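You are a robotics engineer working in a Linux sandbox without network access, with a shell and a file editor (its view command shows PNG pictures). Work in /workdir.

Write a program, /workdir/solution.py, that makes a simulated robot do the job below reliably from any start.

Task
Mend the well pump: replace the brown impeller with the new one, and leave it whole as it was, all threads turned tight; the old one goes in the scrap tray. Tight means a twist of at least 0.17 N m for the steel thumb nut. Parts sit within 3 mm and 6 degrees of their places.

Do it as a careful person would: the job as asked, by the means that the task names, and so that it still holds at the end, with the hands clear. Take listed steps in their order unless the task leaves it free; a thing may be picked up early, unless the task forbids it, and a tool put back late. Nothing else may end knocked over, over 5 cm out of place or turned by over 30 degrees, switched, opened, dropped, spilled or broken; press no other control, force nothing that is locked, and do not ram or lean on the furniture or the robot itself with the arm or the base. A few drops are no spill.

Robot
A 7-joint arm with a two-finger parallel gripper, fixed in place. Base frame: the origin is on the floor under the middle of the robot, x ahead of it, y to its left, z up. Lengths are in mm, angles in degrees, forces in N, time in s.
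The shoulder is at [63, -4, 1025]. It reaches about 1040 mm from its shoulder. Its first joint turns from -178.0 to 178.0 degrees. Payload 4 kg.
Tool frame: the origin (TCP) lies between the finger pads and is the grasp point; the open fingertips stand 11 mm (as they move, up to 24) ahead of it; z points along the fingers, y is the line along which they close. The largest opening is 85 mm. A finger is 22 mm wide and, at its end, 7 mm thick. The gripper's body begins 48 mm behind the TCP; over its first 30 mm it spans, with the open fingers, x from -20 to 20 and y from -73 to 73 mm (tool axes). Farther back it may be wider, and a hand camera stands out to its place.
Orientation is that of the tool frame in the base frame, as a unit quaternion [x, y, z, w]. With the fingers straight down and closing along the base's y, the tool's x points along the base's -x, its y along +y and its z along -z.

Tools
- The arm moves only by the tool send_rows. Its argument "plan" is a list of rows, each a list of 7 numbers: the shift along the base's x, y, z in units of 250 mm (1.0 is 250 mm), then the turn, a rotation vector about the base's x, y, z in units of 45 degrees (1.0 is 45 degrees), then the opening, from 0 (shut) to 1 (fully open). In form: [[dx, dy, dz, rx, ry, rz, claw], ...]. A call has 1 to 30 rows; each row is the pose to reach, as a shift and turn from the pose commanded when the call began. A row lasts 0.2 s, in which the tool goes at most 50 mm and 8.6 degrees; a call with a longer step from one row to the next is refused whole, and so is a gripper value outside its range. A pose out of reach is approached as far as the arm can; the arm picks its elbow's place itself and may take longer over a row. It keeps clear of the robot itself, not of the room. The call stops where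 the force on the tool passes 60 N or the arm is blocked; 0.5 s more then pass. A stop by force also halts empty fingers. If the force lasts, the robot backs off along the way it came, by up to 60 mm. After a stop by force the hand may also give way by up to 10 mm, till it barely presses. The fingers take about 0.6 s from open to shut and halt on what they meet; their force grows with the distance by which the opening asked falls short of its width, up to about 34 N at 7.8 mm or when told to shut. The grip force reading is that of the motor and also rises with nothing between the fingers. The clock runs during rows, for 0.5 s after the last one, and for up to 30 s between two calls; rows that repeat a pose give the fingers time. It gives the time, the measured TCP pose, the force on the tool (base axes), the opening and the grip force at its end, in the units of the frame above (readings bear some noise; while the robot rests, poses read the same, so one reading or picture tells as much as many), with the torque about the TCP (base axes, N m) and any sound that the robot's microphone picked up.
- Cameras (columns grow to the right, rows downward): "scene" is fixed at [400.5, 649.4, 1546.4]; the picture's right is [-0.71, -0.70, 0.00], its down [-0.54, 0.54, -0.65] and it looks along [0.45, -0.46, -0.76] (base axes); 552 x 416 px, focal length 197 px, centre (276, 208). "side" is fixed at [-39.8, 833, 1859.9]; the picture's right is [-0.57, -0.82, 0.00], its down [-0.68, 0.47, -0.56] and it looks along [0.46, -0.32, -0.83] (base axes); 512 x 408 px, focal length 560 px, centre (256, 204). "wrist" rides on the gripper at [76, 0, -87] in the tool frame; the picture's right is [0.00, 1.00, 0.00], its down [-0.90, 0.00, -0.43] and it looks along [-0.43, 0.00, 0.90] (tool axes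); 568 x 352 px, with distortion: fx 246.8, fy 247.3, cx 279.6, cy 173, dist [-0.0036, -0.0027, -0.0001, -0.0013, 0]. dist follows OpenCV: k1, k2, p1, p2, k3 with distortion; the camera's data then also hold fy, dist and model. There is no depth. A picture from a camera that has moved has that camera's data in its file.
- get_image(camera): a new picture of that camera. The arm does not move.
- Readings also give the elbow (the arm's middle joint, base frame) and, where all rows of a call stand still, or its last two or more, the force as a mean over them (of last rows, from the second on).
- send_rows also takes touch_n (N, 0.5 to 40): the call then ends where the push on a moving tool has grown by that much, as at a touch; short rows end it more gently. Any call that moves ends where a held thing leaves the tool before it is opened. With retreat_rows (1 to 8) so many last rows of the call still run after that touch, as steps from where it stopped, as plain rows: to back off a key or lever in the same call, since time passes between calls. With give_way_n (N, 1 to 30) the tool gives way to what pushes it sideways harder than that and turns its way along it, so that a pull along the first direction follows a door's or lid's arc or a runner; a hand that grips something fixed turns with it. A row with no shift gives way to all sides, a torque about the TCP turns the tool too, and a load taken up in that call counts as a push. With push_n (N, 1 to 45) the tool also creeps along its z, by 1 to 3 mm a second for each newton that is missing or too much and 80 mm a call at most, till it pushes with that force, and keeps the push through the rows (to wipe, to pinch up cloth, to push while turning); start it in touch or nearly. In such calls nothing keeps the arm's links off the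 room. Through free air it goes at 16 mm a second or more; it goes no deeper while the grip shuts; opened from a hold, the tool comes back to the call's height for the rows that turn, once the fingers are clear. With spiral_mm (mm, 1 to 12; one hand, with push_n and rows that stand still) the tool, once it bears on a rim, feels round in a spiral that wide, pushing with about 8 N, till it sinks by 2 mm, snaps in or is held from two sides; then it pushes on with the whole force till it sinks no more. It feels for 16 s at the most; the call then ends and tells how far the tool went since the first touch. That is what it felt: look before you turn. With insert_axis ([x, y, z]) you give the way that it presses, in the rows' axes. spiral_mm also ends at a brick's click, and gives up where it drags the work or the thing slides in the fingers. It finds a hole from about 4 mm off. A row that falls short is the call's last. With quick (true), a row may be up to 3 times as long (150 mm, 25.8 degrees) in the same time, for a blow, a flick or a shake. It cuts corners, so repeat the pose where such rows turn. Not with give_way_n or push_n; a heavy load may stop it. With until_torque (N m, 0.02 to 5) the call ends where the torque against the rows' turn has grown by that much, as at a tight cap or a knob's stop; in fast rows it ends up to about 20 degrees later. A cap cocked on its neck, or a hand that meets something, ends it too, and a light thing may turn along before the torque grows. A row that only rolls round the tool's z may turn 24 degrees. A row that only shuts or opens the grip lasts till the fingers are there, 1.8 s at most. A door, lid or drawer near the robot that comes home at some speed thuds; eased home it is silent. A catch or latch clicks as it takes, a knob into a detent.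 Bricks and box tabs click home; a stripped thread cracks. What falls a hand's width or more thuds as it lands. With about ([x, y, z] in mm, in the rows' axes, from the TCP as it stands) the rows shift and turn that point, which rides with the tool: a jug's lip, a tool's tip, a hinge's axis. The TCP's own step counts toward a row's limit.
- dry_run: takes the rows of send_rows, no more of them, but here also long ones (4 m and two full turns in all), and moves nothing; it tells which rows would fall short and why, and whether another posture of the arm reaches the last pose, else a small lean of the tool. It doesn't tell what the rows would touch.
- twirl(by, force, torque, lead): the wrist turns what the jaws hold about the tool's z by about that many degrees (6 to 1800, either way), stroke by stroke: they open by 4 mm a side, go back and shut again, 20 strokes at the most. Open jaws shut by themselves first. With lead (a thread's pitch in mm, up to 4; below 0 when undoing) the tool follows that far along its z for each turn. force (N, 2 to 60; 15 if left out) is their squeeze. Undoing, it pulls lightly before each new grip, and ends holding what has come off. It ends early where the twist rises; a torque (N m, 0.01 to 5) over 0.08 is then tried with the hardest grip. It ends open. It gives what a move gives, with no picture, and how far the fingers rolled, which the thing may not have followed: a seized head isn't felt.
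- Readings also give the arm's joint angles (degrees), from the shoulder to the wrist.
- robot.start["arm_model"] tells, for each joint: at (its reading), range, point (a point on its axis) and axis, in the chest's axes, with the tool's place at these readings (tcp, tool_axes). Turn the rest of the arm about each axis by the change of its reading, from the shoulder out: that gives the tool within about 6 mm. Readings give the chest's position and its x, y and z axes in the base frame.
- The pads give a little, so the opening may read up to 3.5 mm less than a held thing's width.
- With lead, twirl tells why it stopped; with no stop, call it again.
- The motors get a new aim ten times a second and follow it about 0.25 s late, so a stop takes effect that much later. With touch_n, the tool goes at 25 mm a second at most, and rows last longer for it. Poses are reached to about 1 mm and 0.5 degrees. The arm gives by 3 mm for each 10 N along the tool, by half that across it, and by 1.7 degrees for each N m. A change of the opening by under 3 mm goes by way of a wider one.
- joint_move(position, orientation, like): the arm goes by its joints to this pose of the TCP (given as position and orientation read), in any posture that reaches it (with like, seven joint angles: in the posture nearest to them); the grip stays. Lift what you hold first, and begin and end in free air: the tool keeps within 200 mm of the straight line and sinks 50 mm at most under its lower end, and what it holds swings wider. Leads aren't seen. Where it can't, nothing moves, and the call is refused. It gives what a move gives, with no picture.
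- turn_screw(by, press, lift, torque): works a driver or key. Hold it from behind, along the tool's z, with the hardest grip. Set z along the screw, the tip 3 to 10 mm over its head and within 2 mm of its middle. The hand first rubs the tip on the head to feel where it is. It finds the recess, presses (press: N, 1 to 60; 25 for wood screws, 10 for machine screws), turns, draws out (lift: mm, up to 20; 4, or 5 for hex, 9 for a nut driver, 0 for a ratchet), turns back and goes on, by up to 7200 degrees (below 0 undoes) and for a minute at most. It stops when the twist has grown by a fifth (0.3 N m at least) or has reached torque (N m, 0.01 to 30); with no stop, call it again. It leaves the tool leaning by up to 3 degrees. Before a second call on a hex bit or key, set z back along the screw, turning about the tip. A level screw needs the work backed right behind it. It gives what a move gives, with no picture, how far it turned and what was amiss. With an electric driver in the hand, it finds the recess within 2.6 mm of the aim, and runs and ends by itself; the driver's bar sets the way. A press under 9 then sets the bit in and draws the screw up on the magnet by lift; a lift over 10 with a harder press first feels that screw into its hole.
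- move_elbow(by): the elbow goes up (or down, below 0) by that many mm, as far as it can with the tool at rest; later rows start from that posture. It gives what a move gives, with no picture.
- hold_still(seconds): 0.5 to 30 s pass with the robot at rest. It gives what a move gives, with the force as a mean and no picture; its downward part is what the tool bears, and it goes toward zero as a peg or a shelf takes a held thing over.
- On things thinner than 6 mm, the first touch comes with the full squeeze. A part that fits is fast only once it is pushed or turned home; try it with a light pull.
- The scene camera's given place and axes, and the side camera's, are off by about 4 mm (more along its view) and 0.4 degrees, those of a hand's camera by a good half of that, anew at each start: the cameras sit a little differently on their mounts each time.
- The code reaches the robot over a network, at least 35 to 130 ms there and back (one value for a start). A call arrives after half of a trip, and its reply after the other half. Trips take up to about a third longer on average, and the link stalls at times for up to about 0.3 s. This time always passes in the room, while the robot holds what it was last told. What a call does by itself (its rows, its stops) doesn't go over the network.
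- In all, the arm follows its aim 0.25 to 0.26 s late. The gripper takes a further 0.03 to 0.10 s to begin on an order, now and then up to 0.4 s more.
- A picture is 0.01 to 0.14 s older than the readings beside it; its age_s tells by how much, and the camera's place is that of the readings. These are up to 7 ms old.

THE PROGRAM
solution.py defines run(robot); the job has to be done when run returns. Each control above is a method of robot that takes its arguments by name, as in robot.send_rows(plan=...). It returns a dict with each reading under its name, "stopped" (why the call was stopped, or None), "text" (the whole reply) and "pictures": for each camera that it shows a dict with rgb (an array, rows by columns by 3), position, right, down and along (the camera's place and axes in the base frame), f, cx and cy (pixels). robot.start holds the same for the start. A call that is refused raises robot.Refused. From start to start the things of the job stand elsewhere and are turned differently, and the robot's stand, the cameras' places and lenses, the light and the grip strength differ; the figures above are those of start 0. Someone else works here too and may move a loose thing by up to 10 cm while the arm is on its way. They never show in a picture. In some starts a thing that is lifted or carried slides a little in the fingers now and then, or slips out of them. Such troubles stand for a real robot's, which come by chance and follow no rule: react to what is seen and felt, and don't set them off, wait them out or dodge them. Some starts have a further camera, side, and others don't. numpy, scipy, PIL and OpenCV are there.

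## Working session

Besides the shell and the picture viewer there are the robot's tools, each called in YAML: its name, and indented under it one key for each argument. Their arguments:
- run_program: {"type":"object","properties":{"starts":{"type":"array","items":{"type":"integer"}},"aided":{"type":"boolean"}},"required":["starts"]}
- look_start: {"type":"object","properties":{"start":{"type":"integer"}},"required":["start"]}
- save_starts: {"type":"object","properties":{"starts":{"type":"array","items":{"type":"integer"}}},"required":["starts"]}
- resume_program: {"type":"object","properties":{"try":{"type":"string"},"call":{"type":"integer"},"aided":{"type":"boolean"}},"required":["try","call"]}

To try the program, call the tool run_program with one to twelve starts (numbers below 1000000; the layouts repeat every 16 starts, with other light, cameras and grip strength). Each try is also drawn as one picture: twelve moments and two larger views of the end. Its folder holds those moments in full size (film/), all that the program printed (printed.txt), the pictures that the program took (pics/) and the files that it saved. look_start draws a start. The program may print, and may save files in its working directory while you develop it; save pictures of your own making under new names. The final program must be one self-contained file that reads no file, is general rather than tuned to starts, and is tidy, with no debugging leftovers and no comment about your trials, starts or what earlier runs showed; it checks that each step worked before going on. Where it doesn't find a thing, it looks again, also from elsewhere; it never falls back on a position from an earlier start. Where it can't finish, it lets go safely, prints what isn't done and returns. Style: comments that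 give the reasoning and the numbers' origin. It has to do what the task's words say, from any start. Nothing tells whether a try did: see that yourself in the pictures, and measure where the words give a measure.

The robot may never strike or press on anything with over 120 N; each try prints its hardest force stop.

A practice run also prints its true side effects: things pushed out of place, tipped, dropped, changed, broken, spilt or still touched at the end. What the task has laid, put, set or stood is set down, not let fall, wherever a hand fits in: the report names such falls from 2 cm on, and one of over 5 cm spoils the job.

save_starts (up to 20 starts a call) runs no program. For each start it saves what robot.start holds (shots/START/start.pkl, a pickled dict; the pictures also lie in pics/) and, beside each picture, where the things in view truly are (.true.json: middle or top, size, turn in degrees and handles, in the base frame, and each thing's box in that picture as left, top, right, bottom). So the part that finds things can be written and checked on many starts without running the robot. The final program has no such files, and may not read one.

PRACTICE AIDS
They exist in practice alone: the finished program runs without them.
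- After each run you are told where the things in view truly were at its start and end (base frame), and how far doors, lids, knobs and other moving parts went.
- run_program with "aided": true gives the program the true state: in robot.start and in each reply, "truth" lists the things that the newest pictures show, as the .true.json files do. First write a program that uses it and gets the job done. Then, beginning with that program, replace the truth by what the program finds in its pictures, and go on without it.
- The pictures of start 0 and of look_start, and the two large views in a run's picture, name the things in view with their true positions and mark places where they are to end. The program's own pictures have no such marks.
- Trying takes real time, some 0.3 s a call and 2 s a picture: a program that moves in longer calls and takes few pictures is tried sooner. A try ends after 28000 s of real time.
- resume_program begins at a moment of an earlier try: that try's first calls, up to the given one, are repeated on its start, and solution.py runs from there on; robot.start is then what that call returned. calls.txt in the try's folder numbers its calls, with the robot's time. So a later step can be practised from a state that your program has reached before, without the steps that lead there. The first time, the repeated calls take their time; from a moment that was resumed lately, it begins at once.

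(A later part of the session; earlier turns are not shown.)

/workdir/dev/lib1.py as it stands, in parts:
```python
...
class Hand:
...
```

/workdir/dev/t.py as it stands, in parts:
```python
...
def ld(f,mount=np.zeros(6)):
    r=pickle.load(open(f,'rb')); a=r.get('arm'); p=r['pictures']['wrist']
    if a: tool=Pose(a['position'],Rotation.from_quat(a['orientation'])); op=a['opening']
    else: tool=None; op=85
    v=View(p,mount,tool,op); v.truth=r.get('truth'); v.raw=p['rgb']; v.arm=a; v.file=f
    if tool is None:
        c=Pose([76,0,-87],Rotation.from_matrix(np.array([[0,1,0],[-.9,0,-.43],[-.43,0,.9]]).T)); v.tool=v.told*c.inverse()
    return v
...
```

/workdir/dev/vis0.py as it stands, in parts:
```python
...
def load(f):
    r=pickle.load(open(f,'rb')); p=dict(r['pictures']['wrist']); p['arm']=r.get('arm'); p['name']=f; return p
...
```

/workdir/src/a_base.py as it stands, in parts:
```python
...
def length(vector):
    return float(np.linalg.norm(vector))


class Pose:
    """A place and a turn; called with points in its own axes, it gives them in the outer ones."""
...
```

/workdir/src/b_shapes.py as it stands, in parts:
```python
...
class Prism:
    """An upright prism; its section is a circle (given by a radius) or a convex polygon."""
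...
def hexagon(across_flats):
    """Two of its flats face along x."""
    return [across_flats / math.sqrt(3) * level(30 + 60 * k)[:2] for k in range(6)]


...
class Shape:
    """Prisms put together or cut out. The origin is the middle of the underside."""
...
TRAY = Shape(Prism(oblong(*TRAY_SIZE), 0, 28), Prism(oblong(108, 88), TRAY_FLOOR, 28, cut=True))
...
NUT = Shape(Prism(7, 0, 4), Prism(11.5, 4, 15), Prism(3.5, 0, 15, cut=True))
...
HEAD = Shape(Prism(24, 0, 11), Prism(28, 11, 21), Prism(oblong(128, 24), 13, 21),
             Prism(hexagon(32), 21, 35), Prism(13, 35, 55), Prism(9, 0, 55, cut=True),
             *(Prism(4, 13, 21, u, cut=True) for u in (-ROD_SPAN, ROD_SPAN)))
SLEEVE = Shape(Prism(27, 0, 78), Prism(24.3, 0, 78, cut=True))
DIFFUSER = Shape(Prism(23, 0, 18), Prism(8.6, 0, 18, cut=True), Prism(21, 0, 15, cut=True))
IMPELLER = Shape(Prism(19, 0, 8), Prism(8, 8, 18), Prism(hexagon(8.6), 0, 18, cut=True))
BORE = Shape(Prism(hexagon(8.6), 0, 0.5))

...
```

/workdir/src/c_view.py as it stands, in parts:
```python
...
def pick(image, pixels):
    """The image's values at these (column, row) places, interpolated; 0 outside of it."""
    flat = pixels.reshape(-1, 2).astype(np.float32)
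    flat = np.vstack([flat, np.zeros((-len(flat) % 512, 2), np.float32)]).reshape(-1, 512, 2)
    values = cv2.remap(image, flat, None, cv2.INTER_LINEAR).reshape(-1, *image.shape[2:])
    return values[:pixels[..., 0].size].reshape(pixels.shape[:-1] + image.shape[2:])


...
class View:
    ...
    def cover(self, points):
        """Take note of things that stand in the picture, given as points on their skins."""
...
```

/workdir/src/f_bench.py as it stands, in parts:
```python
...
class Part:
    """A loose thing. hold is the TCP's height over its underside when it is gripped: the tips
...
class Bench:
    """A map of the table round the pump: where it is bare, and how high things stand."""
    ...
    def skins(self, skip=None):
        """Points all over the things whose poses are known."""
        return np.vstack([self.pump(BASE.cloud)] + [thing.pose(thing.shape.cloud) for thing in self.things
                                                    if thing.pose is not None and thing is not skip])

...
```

run_program:
  starts: [1,6,14]
  aided: true

```text
start 1: the program ran to its end; ended at 404 s after 195 calls; force stops 0; side effects: pump worn is still touched; picture: runs/008_start1/film.png
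truly, at the start (base frame, mm): impeller middle [471.0, 368.0, 729.0], turned 75.0 degrees; steel sleeve middle [513.0, 498.0, 803.0], turned -45.0 degrees; brass pump head middle [513.0, 498.0, 859.0], turned -45.0 degrees; steel thumb nut middle [476.0, 535.0, 860.0], turned -45.0 degrees; steel thumb nut middle [550.0, 462.0, 860.0], turned -45.0 degrees; scrap tray top [297.0, 550.0, 724.0], turned 112.0 degrees
truly, at the end (base frame, mm): black diffuser middle [513.0, 498.0, 785.0], turned -45.0 degrees; impeller middle [513.0, 498.0, 804.0], turned -45.0 degrees; black diffuser middle [513.0, 498.0, 803.0], turned -45.0 degrees; impeller middle [471.0, 368.0, 729.0], turned 75.0 degrees; black diffuser middle [391.0, 389.0, 729.0], turned -45.0 degrees; steel sleeve middle [622.0, 299.0, 759.0], turned -60.0 degrees; brass pump head middle [590.0, 375.0, 747.0], turned -120.0 degrees; steel thumb nut middle [396.0, 478.0, 727.0], turned 143.0 degrees; steel thumb nut middle [432.0, 444.0, 727.0], turned -177.0 degrees; brown impeller middle [513.0, 499.0, 885.0], turned -45.0 degrees; scrap tray top [297.0, 550.0, 724.0], turned 112.0 degrees; pump leaflet middle [598.0, 655.0, 853.0], turned -40.0 degrees; scrap tray middle [297.0, 550.0, 734.0], turned 112.0 degrees
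 view.search(BORE, [turn * top for turn in turns], 0.8, 0.4)
              ~~~~~~~~~~~^^^^^^^^^^^^^^^^^^^^^^^^^^^^^^^^^^^^^^^^^^^^^^^^
  File "solution.py", line 332, in search
    scores = np.array([self.match(shape, pose, shifts) for pose in poses])
                       ~~~~~~~~~~^^^^^^^^^^^^^^^^^^^^^
  File "solution.py", line 320, in match
    shown = self.shows(points)
  File "solution.py", line 259, in shows
    clear = self.within(pixels) & (pick(self.nearness, pixels) * (distance - 8) < 1)
                                   ~~~~^^^^^^^^^^^^^^^^^^^^^^^
  File "solution.py", line 198, in pick
    values = cv2.remap(image, flat, None, cv2.INTER_LINEAR).reshape(-1, *image.shape[2:])
             ~~~~~~~~~^^^^^^^^^^^^^^^^^^^^^^^^^^^^^^^^^^^^^
cv2.error: OpenCV(4.12.0) /io/opencv/modules/imgproc/src/imgwarp.cpp:1703: error: (-215:Assertion failed) !_map1.empty() in function 'remap'

start 6: the program ran to its end; ended at 404 s after 181 calls; force stops 0; side effects: pump worn is still touched; picture: runs/008_start6/film.png
truly, at the start (base frame, mm): impeller middle [295.0, 495.0, 729.0], turned -125.0 degrees; steel sleeve middle [477.0, 534.0, 803.0], turned -45.0 degrees; brass pump head middle [477.0, 534.0, 859.0], turned -45.0 degrees; steel thumb nut middle [441.0, 571.0, 860.0], turned -45.0 degrees; steel thumb nut middle [514.0, 497.0, 860.0], turned -45.0 degrees; scrap tray top [345.0, 668.0, 724.0], turned 75.0 degrees
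truly, at the end (base frame, mm): black diffuser middle [477.0, 532.0, 785.0], turned -45.0 degrees; impeller middle [477.0, 534.0, 804.0], turned -45.0 degrees; black diffuser middle [477.0, 533.0, 803.0], turned -44.0 degrees; impeller middle [295.0, 495.0, 729.0], turned -125.0 degrees; black diffuser middle [370.0, 414.0, 729.0], turned -45.0 degrees; steel sleeve middle [566.0, 407.0, 759.0], turned -60.0 degrees; brass pump head middle [482.0, 391.0, 747.0], turned -60.0 degrees; steel thumb nut middle [375.0, 515.0, 727.0], turned 177.0 degrees; steel thumb nut middle [410.0, 465.0, 727.0], turned -180.0 degrees; brown impeller middle [478.0, 533.0, 886.0], turned -45.0 degrees; scrap tray top [345.0, 668.0, 724.0], turned 75.0 degrees; scrap tray middle [345.0, 668.0, 734.0], turned 75.0 degrees; pump leaflet middle [591.0, 815.0, 853.0], turned -64.0 degrees
 view.search(BORE, [turn * top for turn in turns], 0.8, 0.4)
              ~~~~~~~~~~~^^^^^^^^^^^^^^^^^^^^^^^^^^^^^^^^^^^^^^^^^^^^^^^^
  File "solution.py", line 332, in search
    scores = np.array([self.match(shape, pose, shifts) for pose in poses])
                       ~~~~~~~~~~^^^^^^^^^^^^^^^^^^^^^
  File "solution.py", line 320, in match
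    shown = self.shows(points)
  File "solution.py", line 259, in shows
    clear = self.within(pixels) & (pick(self.nearness, pixels) * (distance - 8) < 1)
                                   ~~~~^^^^^^^^^^^^^^^^^^^^^^^
  File "solution.py", line 198, in pick
    values = cv2.remap(image, flat, None, cv2.INTER_LINEAR).reshape(-1, *image.shape[2:])
             ~~~~~~~~~^^^^^^^^^^^^^^^^^^^^^^^^^^^^^^^^^^^^^
cv2.error: OpenCV(4.12.0) /io/opencv/modules/imgproc/src/imgwarp.cpp:1703: error: (-215:Assertion failed) !_map1.empty() in function 'remap'

start 14: the program ran to its end; ended at 381 s after 171 calls; force stops 0; side effects: pump worn is still touched; picture: runs/008_start14/film.png
truly, at the start (base frame, mm): impeller middle [378.0, 398.0, 729.0], turned 162.0 degrees; steel sleeve middle [442.0, 428.0, 803.0], turned -45.0 degrees; brass pump head middle [442.0, 428.0, 859.0], turned -45.0 degrees; steel thumb nut middle [405.0, 464.0, 860.0], turned -45.0 degrees; steel thumb nut middle [479.0, 391.0, 860.0], turned -45.0 degrees; scrap tray top [261.0, 593.0, 724.0], turned -15.0 degrees
truly, at the end (base frame, mm): black diffuser middle [442.0, 428.0, 785.0], turned -45.0 degrees; impeller middle [442.0, 428.0, 804.0], turned -45.0 degrees; black diffuser middle [442.0, 428.0, 803.0], turned -45.0 degrees; impeller middle [378.0, 398.0, 729.0], turned 162.0 degrees; black diffuser middle [299.0, 418.0, 729.0], turned -30.0 degrees; steel sleeve middle [449.0, 281.0, 759.0], turned -60.0 degrees; brass pump head middle [582.0, 372.0, 747.0], turned -75.0 degrees; steel thumb nut middle [505.0, 315.0, 727.0], turned 144.0 degrees; steel thumb nut middle [398.0, 321.0, 727.0], turned -179.0 degrees; brown impeller middle [442.0, 427.0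, 886.0], turned -45.0 degrees; scrap tray top [261.0, 593.0, 724.0], turned -15.0 degrees; pump leaflet middle [690.0, 567.0, 853.0], turned -56.0 degrees; scrap tray middle [261.0, 593.0, 734.0], turned -15.0 degrees
 view.search(BORE, [turn * top for turn in turns], 0.8, 0.4)
              ~~~~~~~~~~~^^^^^^^^^^^^^^^^^^^^^^^^^^^^^^^^^^^^^^^^^^^^^^^^
  File "solution.py", line 332, in search
    scores = np.array([self.match(shape, pose, shifts) for pose in poses])
                       ~~~~~~~~~~^^^^^^^^^^^^^^^^^^^^^
  File "solution.py", line 320, in match
    shown = self.shows(points)
  File "solution.py", line 259, in shows
    clear = self.within(pixels) & (pick(self.nearness, pixels) * (distance - 8) < 1)
                                   ~~~~^^^^^^^^^^^^^^^^^^^^^^^
  File "solution.py", line 198, in pick
    values = cv2.remap(image, flat, None, cv2.INTER_LINEAR).reshape(-1, *image.shape[2:])
             ~~~~~~~~~^^^^^^^^^^^^^^^^^^^^^^^^^^^^^^^^^^^^^
cv2.error: OpenCV(4.12.0) /io/opencv/modules/imgproc/src/imgwarp.cpp:1703: error: (-215:Assertion failed) !_map1.empty() in function 'remap'
```

```bash
cd /workdir && python - <<'EOF'
s=open('src/b_shapes.py').read()
s=s.replace("BORE = Shape(Prism(hexagon(8.6), 0, 0.5))","HUB = Shape(Prism(8, 0, 10), Prism(hexagon(8.6), 0, 10, cut=True))")
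open('src/b_shapes.py','w').write(s)
s=open('src/f_bench.py').read().replace('BORE','HUB'); open('src/f_bench.py','w').write(s)
s=open('src/c_view.py').read().replace("np.zeros((-len(flat) % 512, 2), np.float32)","np.zeros((512 - len(flat) % 512, 2), np.float32)"); open('src/c_view.py','w').write(s)
EOF
cat >> dev/t.py <<'EOF'
def unq(x): return None if x is None else Pose(x[0],Rotation.from_quat(x[1]))
SH={'nut':NUT,'head':HEAD,'sleeve':SLEEVE,'diffuser':DIFFUSER,'impeller':IMPELLER,'new impeller':IMPELLER,'scrap tray':TRAY}
class _Rb: pass
def state(f):
    """view, bench, part as they were when the picture was taken"""
    r=pickle.load(open(f,'rb')); v=ld(f,r['mount']); v.stack=r['stack']
    if 'pump' not in r: return v,None,None
    rb=_Rb(); rb.start=pickle.load(open('/workdir/shots/0/start.pkl','rb')); H=Hand(rb); H.now=r['arm']; H.aim=H.pose
    B=Bench(unq(r['pump']),H); B.top=np.unpackbits(r['top'])[:B.top.size].reshape(B.top.shape)>0
    for n,c,p,s,h,l in r['things']:
        t=Part(n,SH[n],unq(s),c); t.pose=unq(p); t.held=unq(h); B.things.append(t)
        if l: H.load=t
    part=None if r['part'] is None else B.things[r['part']]
    v.cover(B.skins(part)); return v,B,part
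def nearest_truth(v,place,key=''):
    T=[t for t in v.truth or [] if 'centre' in t and key in t['name']]
    return min(T,key=lambda t:length(np.array(t['centre'])-place)) if T else None
EOF
grep -v "regrip\|>roll\|>fly>move t\|pulls_free>" runs/008_start1/log.txt | cut -c1-190 | head -110; grep -h "spot_pump\|calibrate\|touch_height" runs/008_start{6,14}/log.txt | grep == | cut -c1-170
```

```text
  == spot_pump () -> (0.44, P([510.1 490.1 720. ] yaw 135.0 tilt 0.0))
#2 PIC 000_find_pump_.pkl
#5 PIC 001_find_pump_.pkl
  == spot_pump () -> (0.55, P([514.1 498.1 708. ] yaw 135.0 tilt 0.0))
#8 survey>move t19 [507.1, 522.9, 917.8] y-267.6 l0.0 F [0.1, 0.1, -0.7] Tz -0.01 op 85.2 {'touch_n': 6} 
#11 PIC 002_survey_.pkl
#13 PIC 003_survey_.pkl
#15 PIC 004_survey_.pkl
#18 PIC 005_survey_.pkl
  == calibrate () -> ([ 0.45  0.76  0.04 -0.06  0.16 -0.07], P([512.71 498.85 718.56] yaw 135.0 tilt 0.0), 0.25)
#22 survey>touch_height>rise>move t38 [549.3, 460.7, 891.0] y0.5 l0.2 F [-0.9, 0.0, -0.1] Tz 0.01 op 0.1 {'touch_n': 4} stopped in row 8: the force on the tool changed by as much as was aske
#23 survey>touch_height>rise>move t40 [551.4, 461.1, 932.8] y0.5 l0.3 F [-0.4, 0.7, 0.4] Tz 0.01 op 0.1  
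#24 PIC 006_touch_height_.pkl
  == touch_height () -> P([512.71 498.85 720.  ] yaw 135.0 tilt 0.0)
  == find_tray () -> P([292.71 550.85 720.  ] yaw 110.0 tilt 0.0)
  == settle_on (new impeller) -> (0.69, P([470.38 368.1  720.  ] yaw 0.0 tilt 0.0))
  == looks_like (new impeller) -> True
  == settle_on (new impeller) -> (0.17, P([363.01 530.74 720.  ] yaw 0.0 tilt 0.0))
  == settle_on (new impeller) -> (0.33, P([438.56 527.15 720.  ] yaw 0.0 tilt 0.0))
  == settle_on (new impeller) -> (0.15, P([396.65 720.72 720.  ] yaw 0.0 tilt 0.0))
  == settle_on (new impeller) -> (0.26, P([537.76 426.96 720.  ] yaw 0.0 tilt 0.0))
  == settle_on (new impeller) -> (0.14, P([328.31 608.84 720.  ] yaw 0.0 tilt 0.0))
  == find (new impeller) -> (0.69, P([470.38 368.1  720.  ] yaw 0.0 tilt 0.0))
  == settle_on (new impeller) -> (0.66, P([470.39 368.12 720.  ] yaw 0.0 tilt 0.0))
  == looks_like (new impeller) -> True
  == settle_on (new impeller) -> (0.25, P([440.08 523.89 720.  ] yaw 0.0 tilt 0.0))
  == settle_on (new impeller) -> (0.30, P([540.25 425.74 720.  ] yaw 0.0 tilt 0.0))
  == settle_on (new impeller) -> (0.18, P([339.13 609.91 720.  ] yaw 0.0 tilt 0.0))
  == settle_on (new impeller) -> (0.24, P([364.17 528.12 720.  ] yaw 0.0 tilt 0.0))
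  == settle_on (new impeller) -> (0.13, P([456.54 364.73 720.  ] yaw 0.0 tilt 0.0))
  == find (new impeller) -> (0.66, P([470.39 368.12 720.  ] yaw 0.0 tilt 0.0))
  == settle_on (new impeller) -> (0.22, P([363.92 528.65 720.  ] yaw 0.0 tilt 0.0))
  == looks_like (new impeller) -> False
  == settle_on (new impeller) -> (0.28, P([440.47 525.83 720.  ] yaw 0.0 tilt 0.0))
  == looks_like (new impeller) -> False
  == settle_on (new impeller) -> (0.24, P([697.37 468.56 720.  ] yaw 0.0 tilt 0.0))
  == looks_like (new impeller) -> True
  == settle_on (new impeller) -> (0.05, P([226.71 598.9  720.  ] yaw 0.0 tilt 0.0))
  == settle_on (new impeller) -> (0.18, P([292.36 499.51 720.  ] yaw 0.0 tilt 0.0))
  == settle_on (new impeller) -> (0.13, P([349.01 561.94 720.  ] yaw 0.0 tilt 0.0))
  == find (new impeller) -> (0.24, P([697.37 468.56 720.  ] yaw 0.0 tilt 0.0))
  == settle_on (new impeller) -> (0.68, P([470.69 368.35 720.  ] yaw 0.0 tilt 0.0))
  == looks_like (new impeller) -> True
  == settle_on (new impeller) -> (0.28, P([359.86 527.99 720.  ] yaw 0.0 tilt 0.0))
  == settle_on (new impeller) -> (0.16, P([393.05 726.93 720.  ] yaw 0.0 tilt 0.0))
  == settle_on (new impeller) -> (0.28, P([485.23 571.06 720.  ] yaw 0.0 tilt 0.0))
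  == settle_on (new impeller) -> (0.13, P([292.89 498.6  720.  ] yaw 0.0 tilt 0.0))
  == settle_on (new impeller) -> (0.12, P([487.88 378.12 720.  ] yaw 0.0 tilt 0.0))
  == find (new impeller) -> (0.68, P([470.69 368.35 720.  ] yaw 0.0 tilt 0.0))
  == settle_on (new impeller) -> (0.66, P([470.62 368.25 720.  ] yaw 0.0 tilt 0.0))
  == looks_like (new impeller) -> True
  == settle_on (new impeller) -> (0.23, P([363.09 528.88 720.  ] yaw 0.0 tilt 0.0))
  == settle_on (new impeller) -> (0.28, P([584.49 471.31 720.  ] yaw 0.0 tilt 0.0))
  == settle_on (new impeller) -> (0.23, P([698.75 470.34 720.  ] yaw 0.0 tilt 0.0))
  == settle_on (new impeller) -> (0.18, P([289.99 498.92 720.  ] yaw 0.0 tilt 0.0))
  == settle_on (new impeller) -> (0.12, P([488.32 374.54 720.  ] yaw 0.0 tilt 0.0))
  == find (new impeller) -> (0.66, P([470.62 368.25 720.  ] yaw 0.0 tilt 0.0))
  == settle_on (new impeller) -> (0.68, P([470.71 368.25 720.  ] yaw 0.0 tilt 0.0))
  == looks_like (new impeller) -> True
  == settle_on (new impeller) -> (0.23, P([539.31 426.75 720.  ] yaw 0.0 tilt 0.0))
  == settle_on (new impeller) -> (0.23, P([698.86 467.03 720.  ] yaw 0.0 tilt 0.0))
  == settle_on (new impeller) -> (0.01, P([680.19 373.81 720.  ] yaw 0.0 tilt 0.0))
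  == settle_on (new impeller) -> (0.13, P([725.45 470.39 720.  ] yaw 0.0 tilt 0.0))
  == settle_on (new impeller) -> (0.11, P([791.79 491.6  720.  ] yaw 0.0 tilt 0.0))
  == find (new impeller) -> (0.68, P([470.71 368.25 720.  ] yaw 0.0 tilt 0.0))
#27 PIC 007_take_nut.pkl
#28 screw_off>take>grip>fingers t52 [549.9, 461.7, 925.3] y73.5 l0.3 F [0.5, 0.9, 0.3] Tz -0.02 op 38.1  
#29 screw_off>take>grip>creep>move t54 [549.9, 461.1, 890.0] y73.5 l0.3 F [0.3, 0.2, -0.7] Tz 0.02 op 38.1 {'touch_n': 8} 
#30 screw_off>take>grip>creep>move t55 [549.4, 462.5, 883.7] y73.5 l0.3 F [0.0, 0.1, 0.7] Tz 0.03 op 38.1 {'touch_n': 8} 
#31 screw_off>take>grip>creep>move t56 [549.5, 462.5, 879.4] y73.5 l0.3 F [-0.1, -0.4, -0.5] Tz -0.01 op 38.1 {'touch_n': 8} 
#32 screw_off>take>grip>fingers t57 [549.9, 462.3, 879.8] y73.4 l0.1 F [0.3, 0.3, 0.1] Tz 0.02 op 24.1  
  == grip (nut) -> True
  == pulls_free () -> False
  == pulls_free () -> True
#65 screw_off>rise>move t161 [549.8, 462.5, 913.6] y13.2 l0.4 F [0.7, 0.1, -0.6] Tz -0.02 op 23.8  
  == screw_off (nut) -> None
  == parking (nut) -> ([432.71 442.85 748.  ], -1.66)
#66 park>set_down>travel>rise>move t162 [549.1, 463.8, 927.0] y13.2 l0.4 F [0.4, -0.2, -1.5] Tz 0.01 op 23.8  
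#71 park>set_down>move t170 [432.9, 444.0, 748.1] y-1.3 l0.6 F [0.4, -0.1, 1.3] Tz 0.02 op 23.8 {'touch_n': 4} stopped in row 12: the force on the tool changed by as much as was asked
#72 park>set_down>let_go>fingers t171 [433.2, 443.0, 747.8] y-1.3 l0.5 F [0.5, 0.4, 0.4] Tz -0.01 op 37.5  
#73 park>set_down>let_go>rise>move t172 [433.3, 443.8, 792.5] y-1.3 l0.5 F [-0.2, -0.2, -0.9] Tz 0.02 op 37.5  
  == set_down (nut) -> True
#74 screw_off>take>travel>rise>move t174 [434.4, 443.1, 923.3] y-1.3 l0.3 F [0.3, -0.3, -1.0] Tz 0.0 op 37.5  
#77 PIC 008_take_nut.pkl
#78 screw_off>take>grip>fingers t183 [475.5, 535.9, 925.7] y82.1 l0.1 F [-0.4, -0.4, 0.5] Tz 0.01 op 37.5  
#79 screw_off>take>grip>creep>move t186 [475.9, 535.4, 889.9] y82.1 l0.1 F [-0.1, -0.9, 0.3] Tz 0.0 op 37.5 {'touch_n': 8} 
#80 screw_off>take>grip>creep>move t187 [477.2, 535.4, 884.3] y82.1 l0.1 F [0.5, 0.6, 0.4] Tz -0.01 op 37.5 {'touch_n': 8} 
#81 screw_off>take>grip>creep>move t187 [475.9, 535.3, 880.3] y82.1 l0.1 F [-0.1, -0.2, -0.5] Tz 0.03 op 37.5 {'touch_n': 8} 
#82 screw_off>take>grip>fingers t188 [475.9, 535.3, 880.3] y82.1 l0.1 F [0.4, -0.1, 0.1] Tz -0.02 op 23.7  
  == grip (nut) -> True
  == pulls_free () -> False
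  == pulls_free () -> True
#115 screw_off>rise>move t292 [476.1, 536.0, 912.2] y21.8 l0.3 F [0.8, 0.1, -0.7] Tz 0.02 op 23.2  
  == screw_off (nut) -> None
  == parking (nut) -> ([396.71 478.85 748.  ], -22.84)
#116 park>set_down>travel>rise>move t293 [474.8, 535.0, 928.3] y21.8 l0.3 F [0.1, 0.4, -1.0] Tz 0.01 op 23.2  
#121 park>set_down>move t302 [395.8, 477.9, 748.8] y-22.8 l0.1 F [-0.1, -1.4, 1.5] Tz -0.01 op 23.2 {'touch_n': 4} stopped in row 11: the force on the tool changed by as much as was asked
#122 park>set_down>let_go>fingers t303 [395.8, 477.9, 748.8] y-22.8 l0.3 F [0.1, 0.8, 1.2] Tz -0.01 op 38.3  
#123 park>set_down>let_go>rise>move t304 [394.6, 477.3, 794.0] y-22.8 l0.2 F [-0.4, 0.1, 0.1] Tz -0.02 op 38.3  
  == set_down (nut) -> True
#124 lift_off>take>travel>rise>move t306 [394.3, 476.5, 923.2] y-22.8 l0.2 F [-0.2, -0.2, 1.0] Tz -0.01 op 38.3  
#127 PIC 009_take_head.pkl
#128 lift_off>take>grip>fingers t312 [511.5, 499.0, 922.6] y-135.0 l0.0 F [0.2, -0.4, -1.0] Tz -0.04 op 46.4  
#129 lift_off>take>grip>creep>move t314 [511.9, 499.7, 886.4] y-135.0 l0.0 F [-0.4, 0.2, 0.9] Tz 0.01 op 46.4 {'touch_n': 8} 
#130 lift_off>take>grip>creep>move t315 [512.6, 498.7, 881.5] y-135.0 l0.0 F [0.2, -0.4, 0.3] Tz 0.01 op 46.4 {'touch_n': 8} 
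#131 lift_off>take>grip>creep>move t316 [512.8, 498.5, 876.9] y-135.0 l0.0 F [0.6, -1.1, 0.3] Tz 0.01 op 46.4 {'touch_n': 8} 
#132 lift_off>take>grip>fingers t317 [513.0, 498.4, 877.2] y-135.0 l0.0 F [-0.2, -0.7, -0.7] Tz 0.02 op 32.0  
  == grip (head) -> True
#133 lift_off>rise>move t318 [512.4, 497.5, 923.4] y-135.0 l0.0 F [0.2, 0.5, -4.6] Tz 0.01 op 32.0  
  == lift_off (head) -> None
  == spot_pump () -> (0.39, P([490.  529.9 700. ] yaw 135.0 tilt 0.0))
  == spot_pump () -> (0.55, P([478.  533.9 712. ] yaw 135.0 tilt 0.0))
  == calibrate () -> ([ 0.94 -0.11  0.22 -0.21  0.08  0.01], P([477.28 533.73 722.32] yaw 135.2 tilt 0.0), 0.31)
  == touch_height () -> P([477.28 533.73 720.1 ] yaw 135.2 tilt 0.0)
  == spot_pump () -> (0.50, P([440.1 420.  720. ] yaw 135.0 tilt 0.0))
  == spot_pump () -> (0.55, P([440.1 428.  714. ] yaw 135.0 tilt 0.0))
  == calibrate () -> ([-0.91 -1.67 -0.64 -0.15 -0.05 -0.13], P([441.96 427.98 717.56] yaw 135.1 tilt 0.0), 0.27)
  == touch_height () -> P([441.96 427.98 719.9 ] yaw 135.1 tilt 0.0)
```

```bash
cd /workdir; ls; wc -l src/*; cat build.sh; cat src/a_base.py src/b_shapes.py
```

```text
build.sh
dev
pics
runs
shots
solution.py
src
start0
   80 src/a_base.py
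  111 src/b_shapes.py
  239 src/c_view.py
   42 src/d_survey.py
  137 src/e_hand.py
  189 src/f_bench.py
  463 src/g_job.py
   66 src/z_dev.py
 1327 total
#!/bin/sh
# build.sh [final]
cd /workdir
if [ "$1" = final ]; then cat src/[a-y]_*.py > solution.py; else cat src/[a-z]_*.py > solution.py; fi
python -c "import ast;ast.parse(open('solution.py').read())" && wc -l solution.py
"""Mend the well pump: strip it down to the brown impeller, scrap that, fit the new one, build it up.

Lengths are in mm, angles in degrees, forces in N. The hand camera does all the measuring: it is
calibrated on the pump itself, and parts are then found by fitting their outlines to its pictures.
"""
import math

import cv2
import numpy as np
from scipy import ndimage
from scipy.optimize import least_squares
from scipy.spatial.transform import Rotation

UP = np.array([0.0, 0.0, 1.0])


class Failed(Exception):
    """The job can't go on."""


class Slipped(Exception):
    """The part that was in the fingers has left them."""


def wrap(angle, period=360):
    return (angle + period / 2) % period - period / 2


def heading(vector):
    return math.degrees(math.atan2(vector[1], vector[0]))


def level(angle):
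    """The level unit vector with this heading."""
    return np.array([math.cos(math.radians(angle)), math.sin(math.radians(angle)), 0.0])


def spin(*vector):
    return Rotation.from_rotvec(np.ravel(vector), degrees=True)


def length(vector):
    return float(np.linalg.norm(vector))


class Pose:
    """A place and a turn; called with points in its own axes, it gives them in the outer ones."""

    def __init__(self, place, turn=Rotation.identity()):
        self.place, self.turn = np.array(place, float), turn

    def __call__(self, points):
        return np.asarray(points, float) @ self.turn.as_matrix().T + self.place

    def __mul__(self, inner):
        return Pose(self(inner.place), self.turn * inner.turn)

    def inverse(self):
        return Pose(-self.turn.inv().apply(self.place), self.turn.inv())

    def shifted(self, by):
        return Pose(self.place + by, self.turn)

    @property
    def axis(self):
        return self.turn.apply(UP)

    @property
    def yaw(self):
        return heading(self.turn.apply([1, 0, 0]))

    @property
    def tilt(self):
        return math.degrees(math.acos(np.clip(self.axis[2], -1, 1)))


def upright(place, yaw=0.0):
    return Pose(place, spin(yaw * UP))


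# ---------------------------------------------------------------- the shapes of the things

class Prism:
    """An upright prism; its section is a circle (given by a radius) or a convex polygon."""

    def __init__(self, section, low, high, u=0.0, cut=False):
        self.round = np.isscalar(section)
        self.section = section if self.round else np.array(section, float)
        self.low, self.high, self.middle, self.cut = low, high, np.array([u, 0.0]), cut

    def distance(self, points):
        """How far outside the points are (below 0: inside); exact near the faces."""
        flat = points[..., :2] - self.middle
        if self.round:
            side = np.hypot(flat[..., 0], flat[..., 1]) - self.section
        else:
            run = np.roll(self.section, -1, 0) - self.section
            out = run[:, ::-1] * [1, -1] / np.linalg.norm(run, axis=1)[:, None]
            side = (flat @ out.T - (out * self.section).sum(1)).max(-1)
        ends = np.maximum(self.low - points[..., 2], points[..., 2] - self.high)
        return np.maximum(side, ends - 0.7 * self.cut)  # a cut breaks through the face it ends on

    def edges(self, eye, gap):
        """Short strokes (start, end) along both rims and the upright edges, as seen from eye."""
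        if self.round:
            steps = max(16, int(2 * math.pi * self.section / gap))
            angles = np.linspace(0, 2 * math.pi, steps + 1)
            rim = self.section * np.c_[np.cos(angles), np.sin(angles)]
            to_eye = eye[:2] - self.middle
            aside = math.degrees(math.acos(min(1, self.section / (length(to_eye) + 1e-9))))
            posts = [self.section * level(heading(to_eye) + s * aside)[:2] for s in (-1, 1) if aside]
        else:
            posts = self.section
            rim = np.vstack([np.linspace(a, b, max(4, int(length(b - a) / gap)), endpoint=False)
                             for a, b in zip(posts, np.roll(posts, -1, 0))] + [posts[:1]])
        lines = [np.c_[rim + self.middle, np.full(len(rim), z)] for z in (self.low, self.high)]
        steps = max(2, int((self.high - self.low) / gap / 2))
        lines += [np.linspace([*(p + self.middle), self.low], [*(p + self.middle), self.high], steps)
                  for p in posts]
        return np.vstack([line[:-1] for line in lines]), np.vstack([line[1:] for line in lines])


def hexagon(across_flats):
    """Two of its flats face along x."""
    return [across_flats / math.sqrt(3) * level(30 + 60 * k)[:2] for k in range(6)]


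def oblong(long, wide):
    return np.array([[1, -1], [1, 1], [-1, 1], [-1, -1]]) * [long / 2, wide / 2]


class Shape:
    """Prisms put together or cut out. The origin is the middle of the underside."""

    def __init__(self, *prisms):
        self.prisms = prisms
        self.height = max(p.high for p in prisms if not p.cut)
        self.radius = max(p.section if p.round else length(p.section[0]) for p in prisms)
        line = np.arange(-self.radius, self.radius + 1, 2.5)
        points = np.stack(np.meshgrid(line, line, np.arange(self.height, 0, -3)), -1).reshape(-1, 3)
        self.cloud = points[np.abs(self.distance(points) + 1) < 1.6]  # points all over its skin

    def distance(self, points):
        solid = np.min([p.distance(points) for p in self.prisms if not p.cut], 0)
        return np.max([solid] + [-p.distance(points) for p in self.prisms if p.cut], 0)

    def outline(self, eye):
        """Points on the edges that show from eye (in the shape's axes), and the edges' ways."""
        gap = 1.2 + self.radius / 25
        starts, ends = (np.vstack(x) for x in zip(*(p.edges(eye, gap) for p in self.prisms)))
        points, ways = (starts + ends) / 2, ends - starts
        ways /= np.linalg.norm(ways, axis=1)[:, None]
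        sight = (eye - points) / np.linalg.norm(eye - points, axis=1)[:, None]
        steps = np.geomspace(1, math.hypot(2 * self.radius, self.height), 24)
        shows = self.distance(points[:, None] + sight[:, None] * steps[:, None]).min(1) > -0.3
        # A true edge has both matter and air next to it.
        around = self.distance(points[:, None] + 0.6 * (np.indices((2, 2, 2)).reshape(3, 8).T * 2 - 1))
        shows &= (around.min(1) < 0) & (around.max(1) > 0)
        return points[shows], ways[shows]


# The sizes are those of this type of pump, measured in close pictures and between the fingers.
ROD_SPAN = 52       # of each tie rod from the pump's axis
ROD_TOP = 143.5     # this and the next heights are over the table
SHAFT_TOP = 120
NUT_SEAT, HEAD_SEAT, SLEEVE_SEAT, DIFFUSER_SEAT, IMPELLER_SEAT = 132, 111, 44, 56, 57
STAGE, STAGES = 18, 3
PLATE = (170, 90, 10)
TRAY_SIZE, TRAY_FLOOR = (120, 100), 4

TRAY = Shape(Prism(oblong(*TRAY_SIZE), 0, 28), Prism(oblong(108, 88), TRAY_FLOOR, 28, cut=True))
BASE = Shape(Prism(oblong(*PLATE[:2]), 0, PLATE[2]), Prism(30, 0, DIFFUSER_SEAT), Prism(4.6, 0, SHAFT_TOP),
             Prism(oblong(128, 24), 0, 20), *(Prism(3, 0, ROD_TOP, u) for u in (-ROD_SPAN, ROD_SPAN)))
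SCREW = Shape(Prism(4.3, 0, 2.4))
SCREWS = [(u, v, PLATE[2]) for u in (-72, 72) for v in (-32, 32)]
NUT = Shape(Prism(7, 0, 4), Prism(11.5, 4, 15), Prism(3.5, 0, 15, cut=True))
SPOUT = Shape(Prism(13, 0, 1), Prism(9, 0, 1, cut=True))
HEAD = Shape(Prism(24, 0, 11), Prism(28, 11, 21), Prism(oblong(128, 24), 13, 21),
             Prism(hexagon(32), 21, 35), Prism(13, 35, 55), Prism(9, 0, 55, cut=True),
             *(Prism(4, 13, 21, u, cut=True) for u in (-ROD_SPAN, ROD_SPAN)))
SLEEVE = Shape(Prism(27, 0, 78), Prism(24.3, 0, 78, cut=True))
DIFFUSER = Shape(Prism(23, 0, 18), Prism(8.6, 0, 18, cut=True), Prism(21, 0, 15, cut=True))
IMPELLER = Shape(Prism(19, 0, 8), Prism(8, 8, 18), Prism(hexagon(8.6), 0, 18, cut=True))
HUB = Shape(Prism(8, 0, 10), Prism(hexagon(8.6), 0, 10, cut=True))


def fingertip(opening):
    """How far the fingertips stand ahead of the TCP; they swing on 57 mm links."""
    return float(np.interp(opening, [0, 24, 38, 54, 70, 85], [24, 24, 22.6, 20, 16, 10.6]))
```

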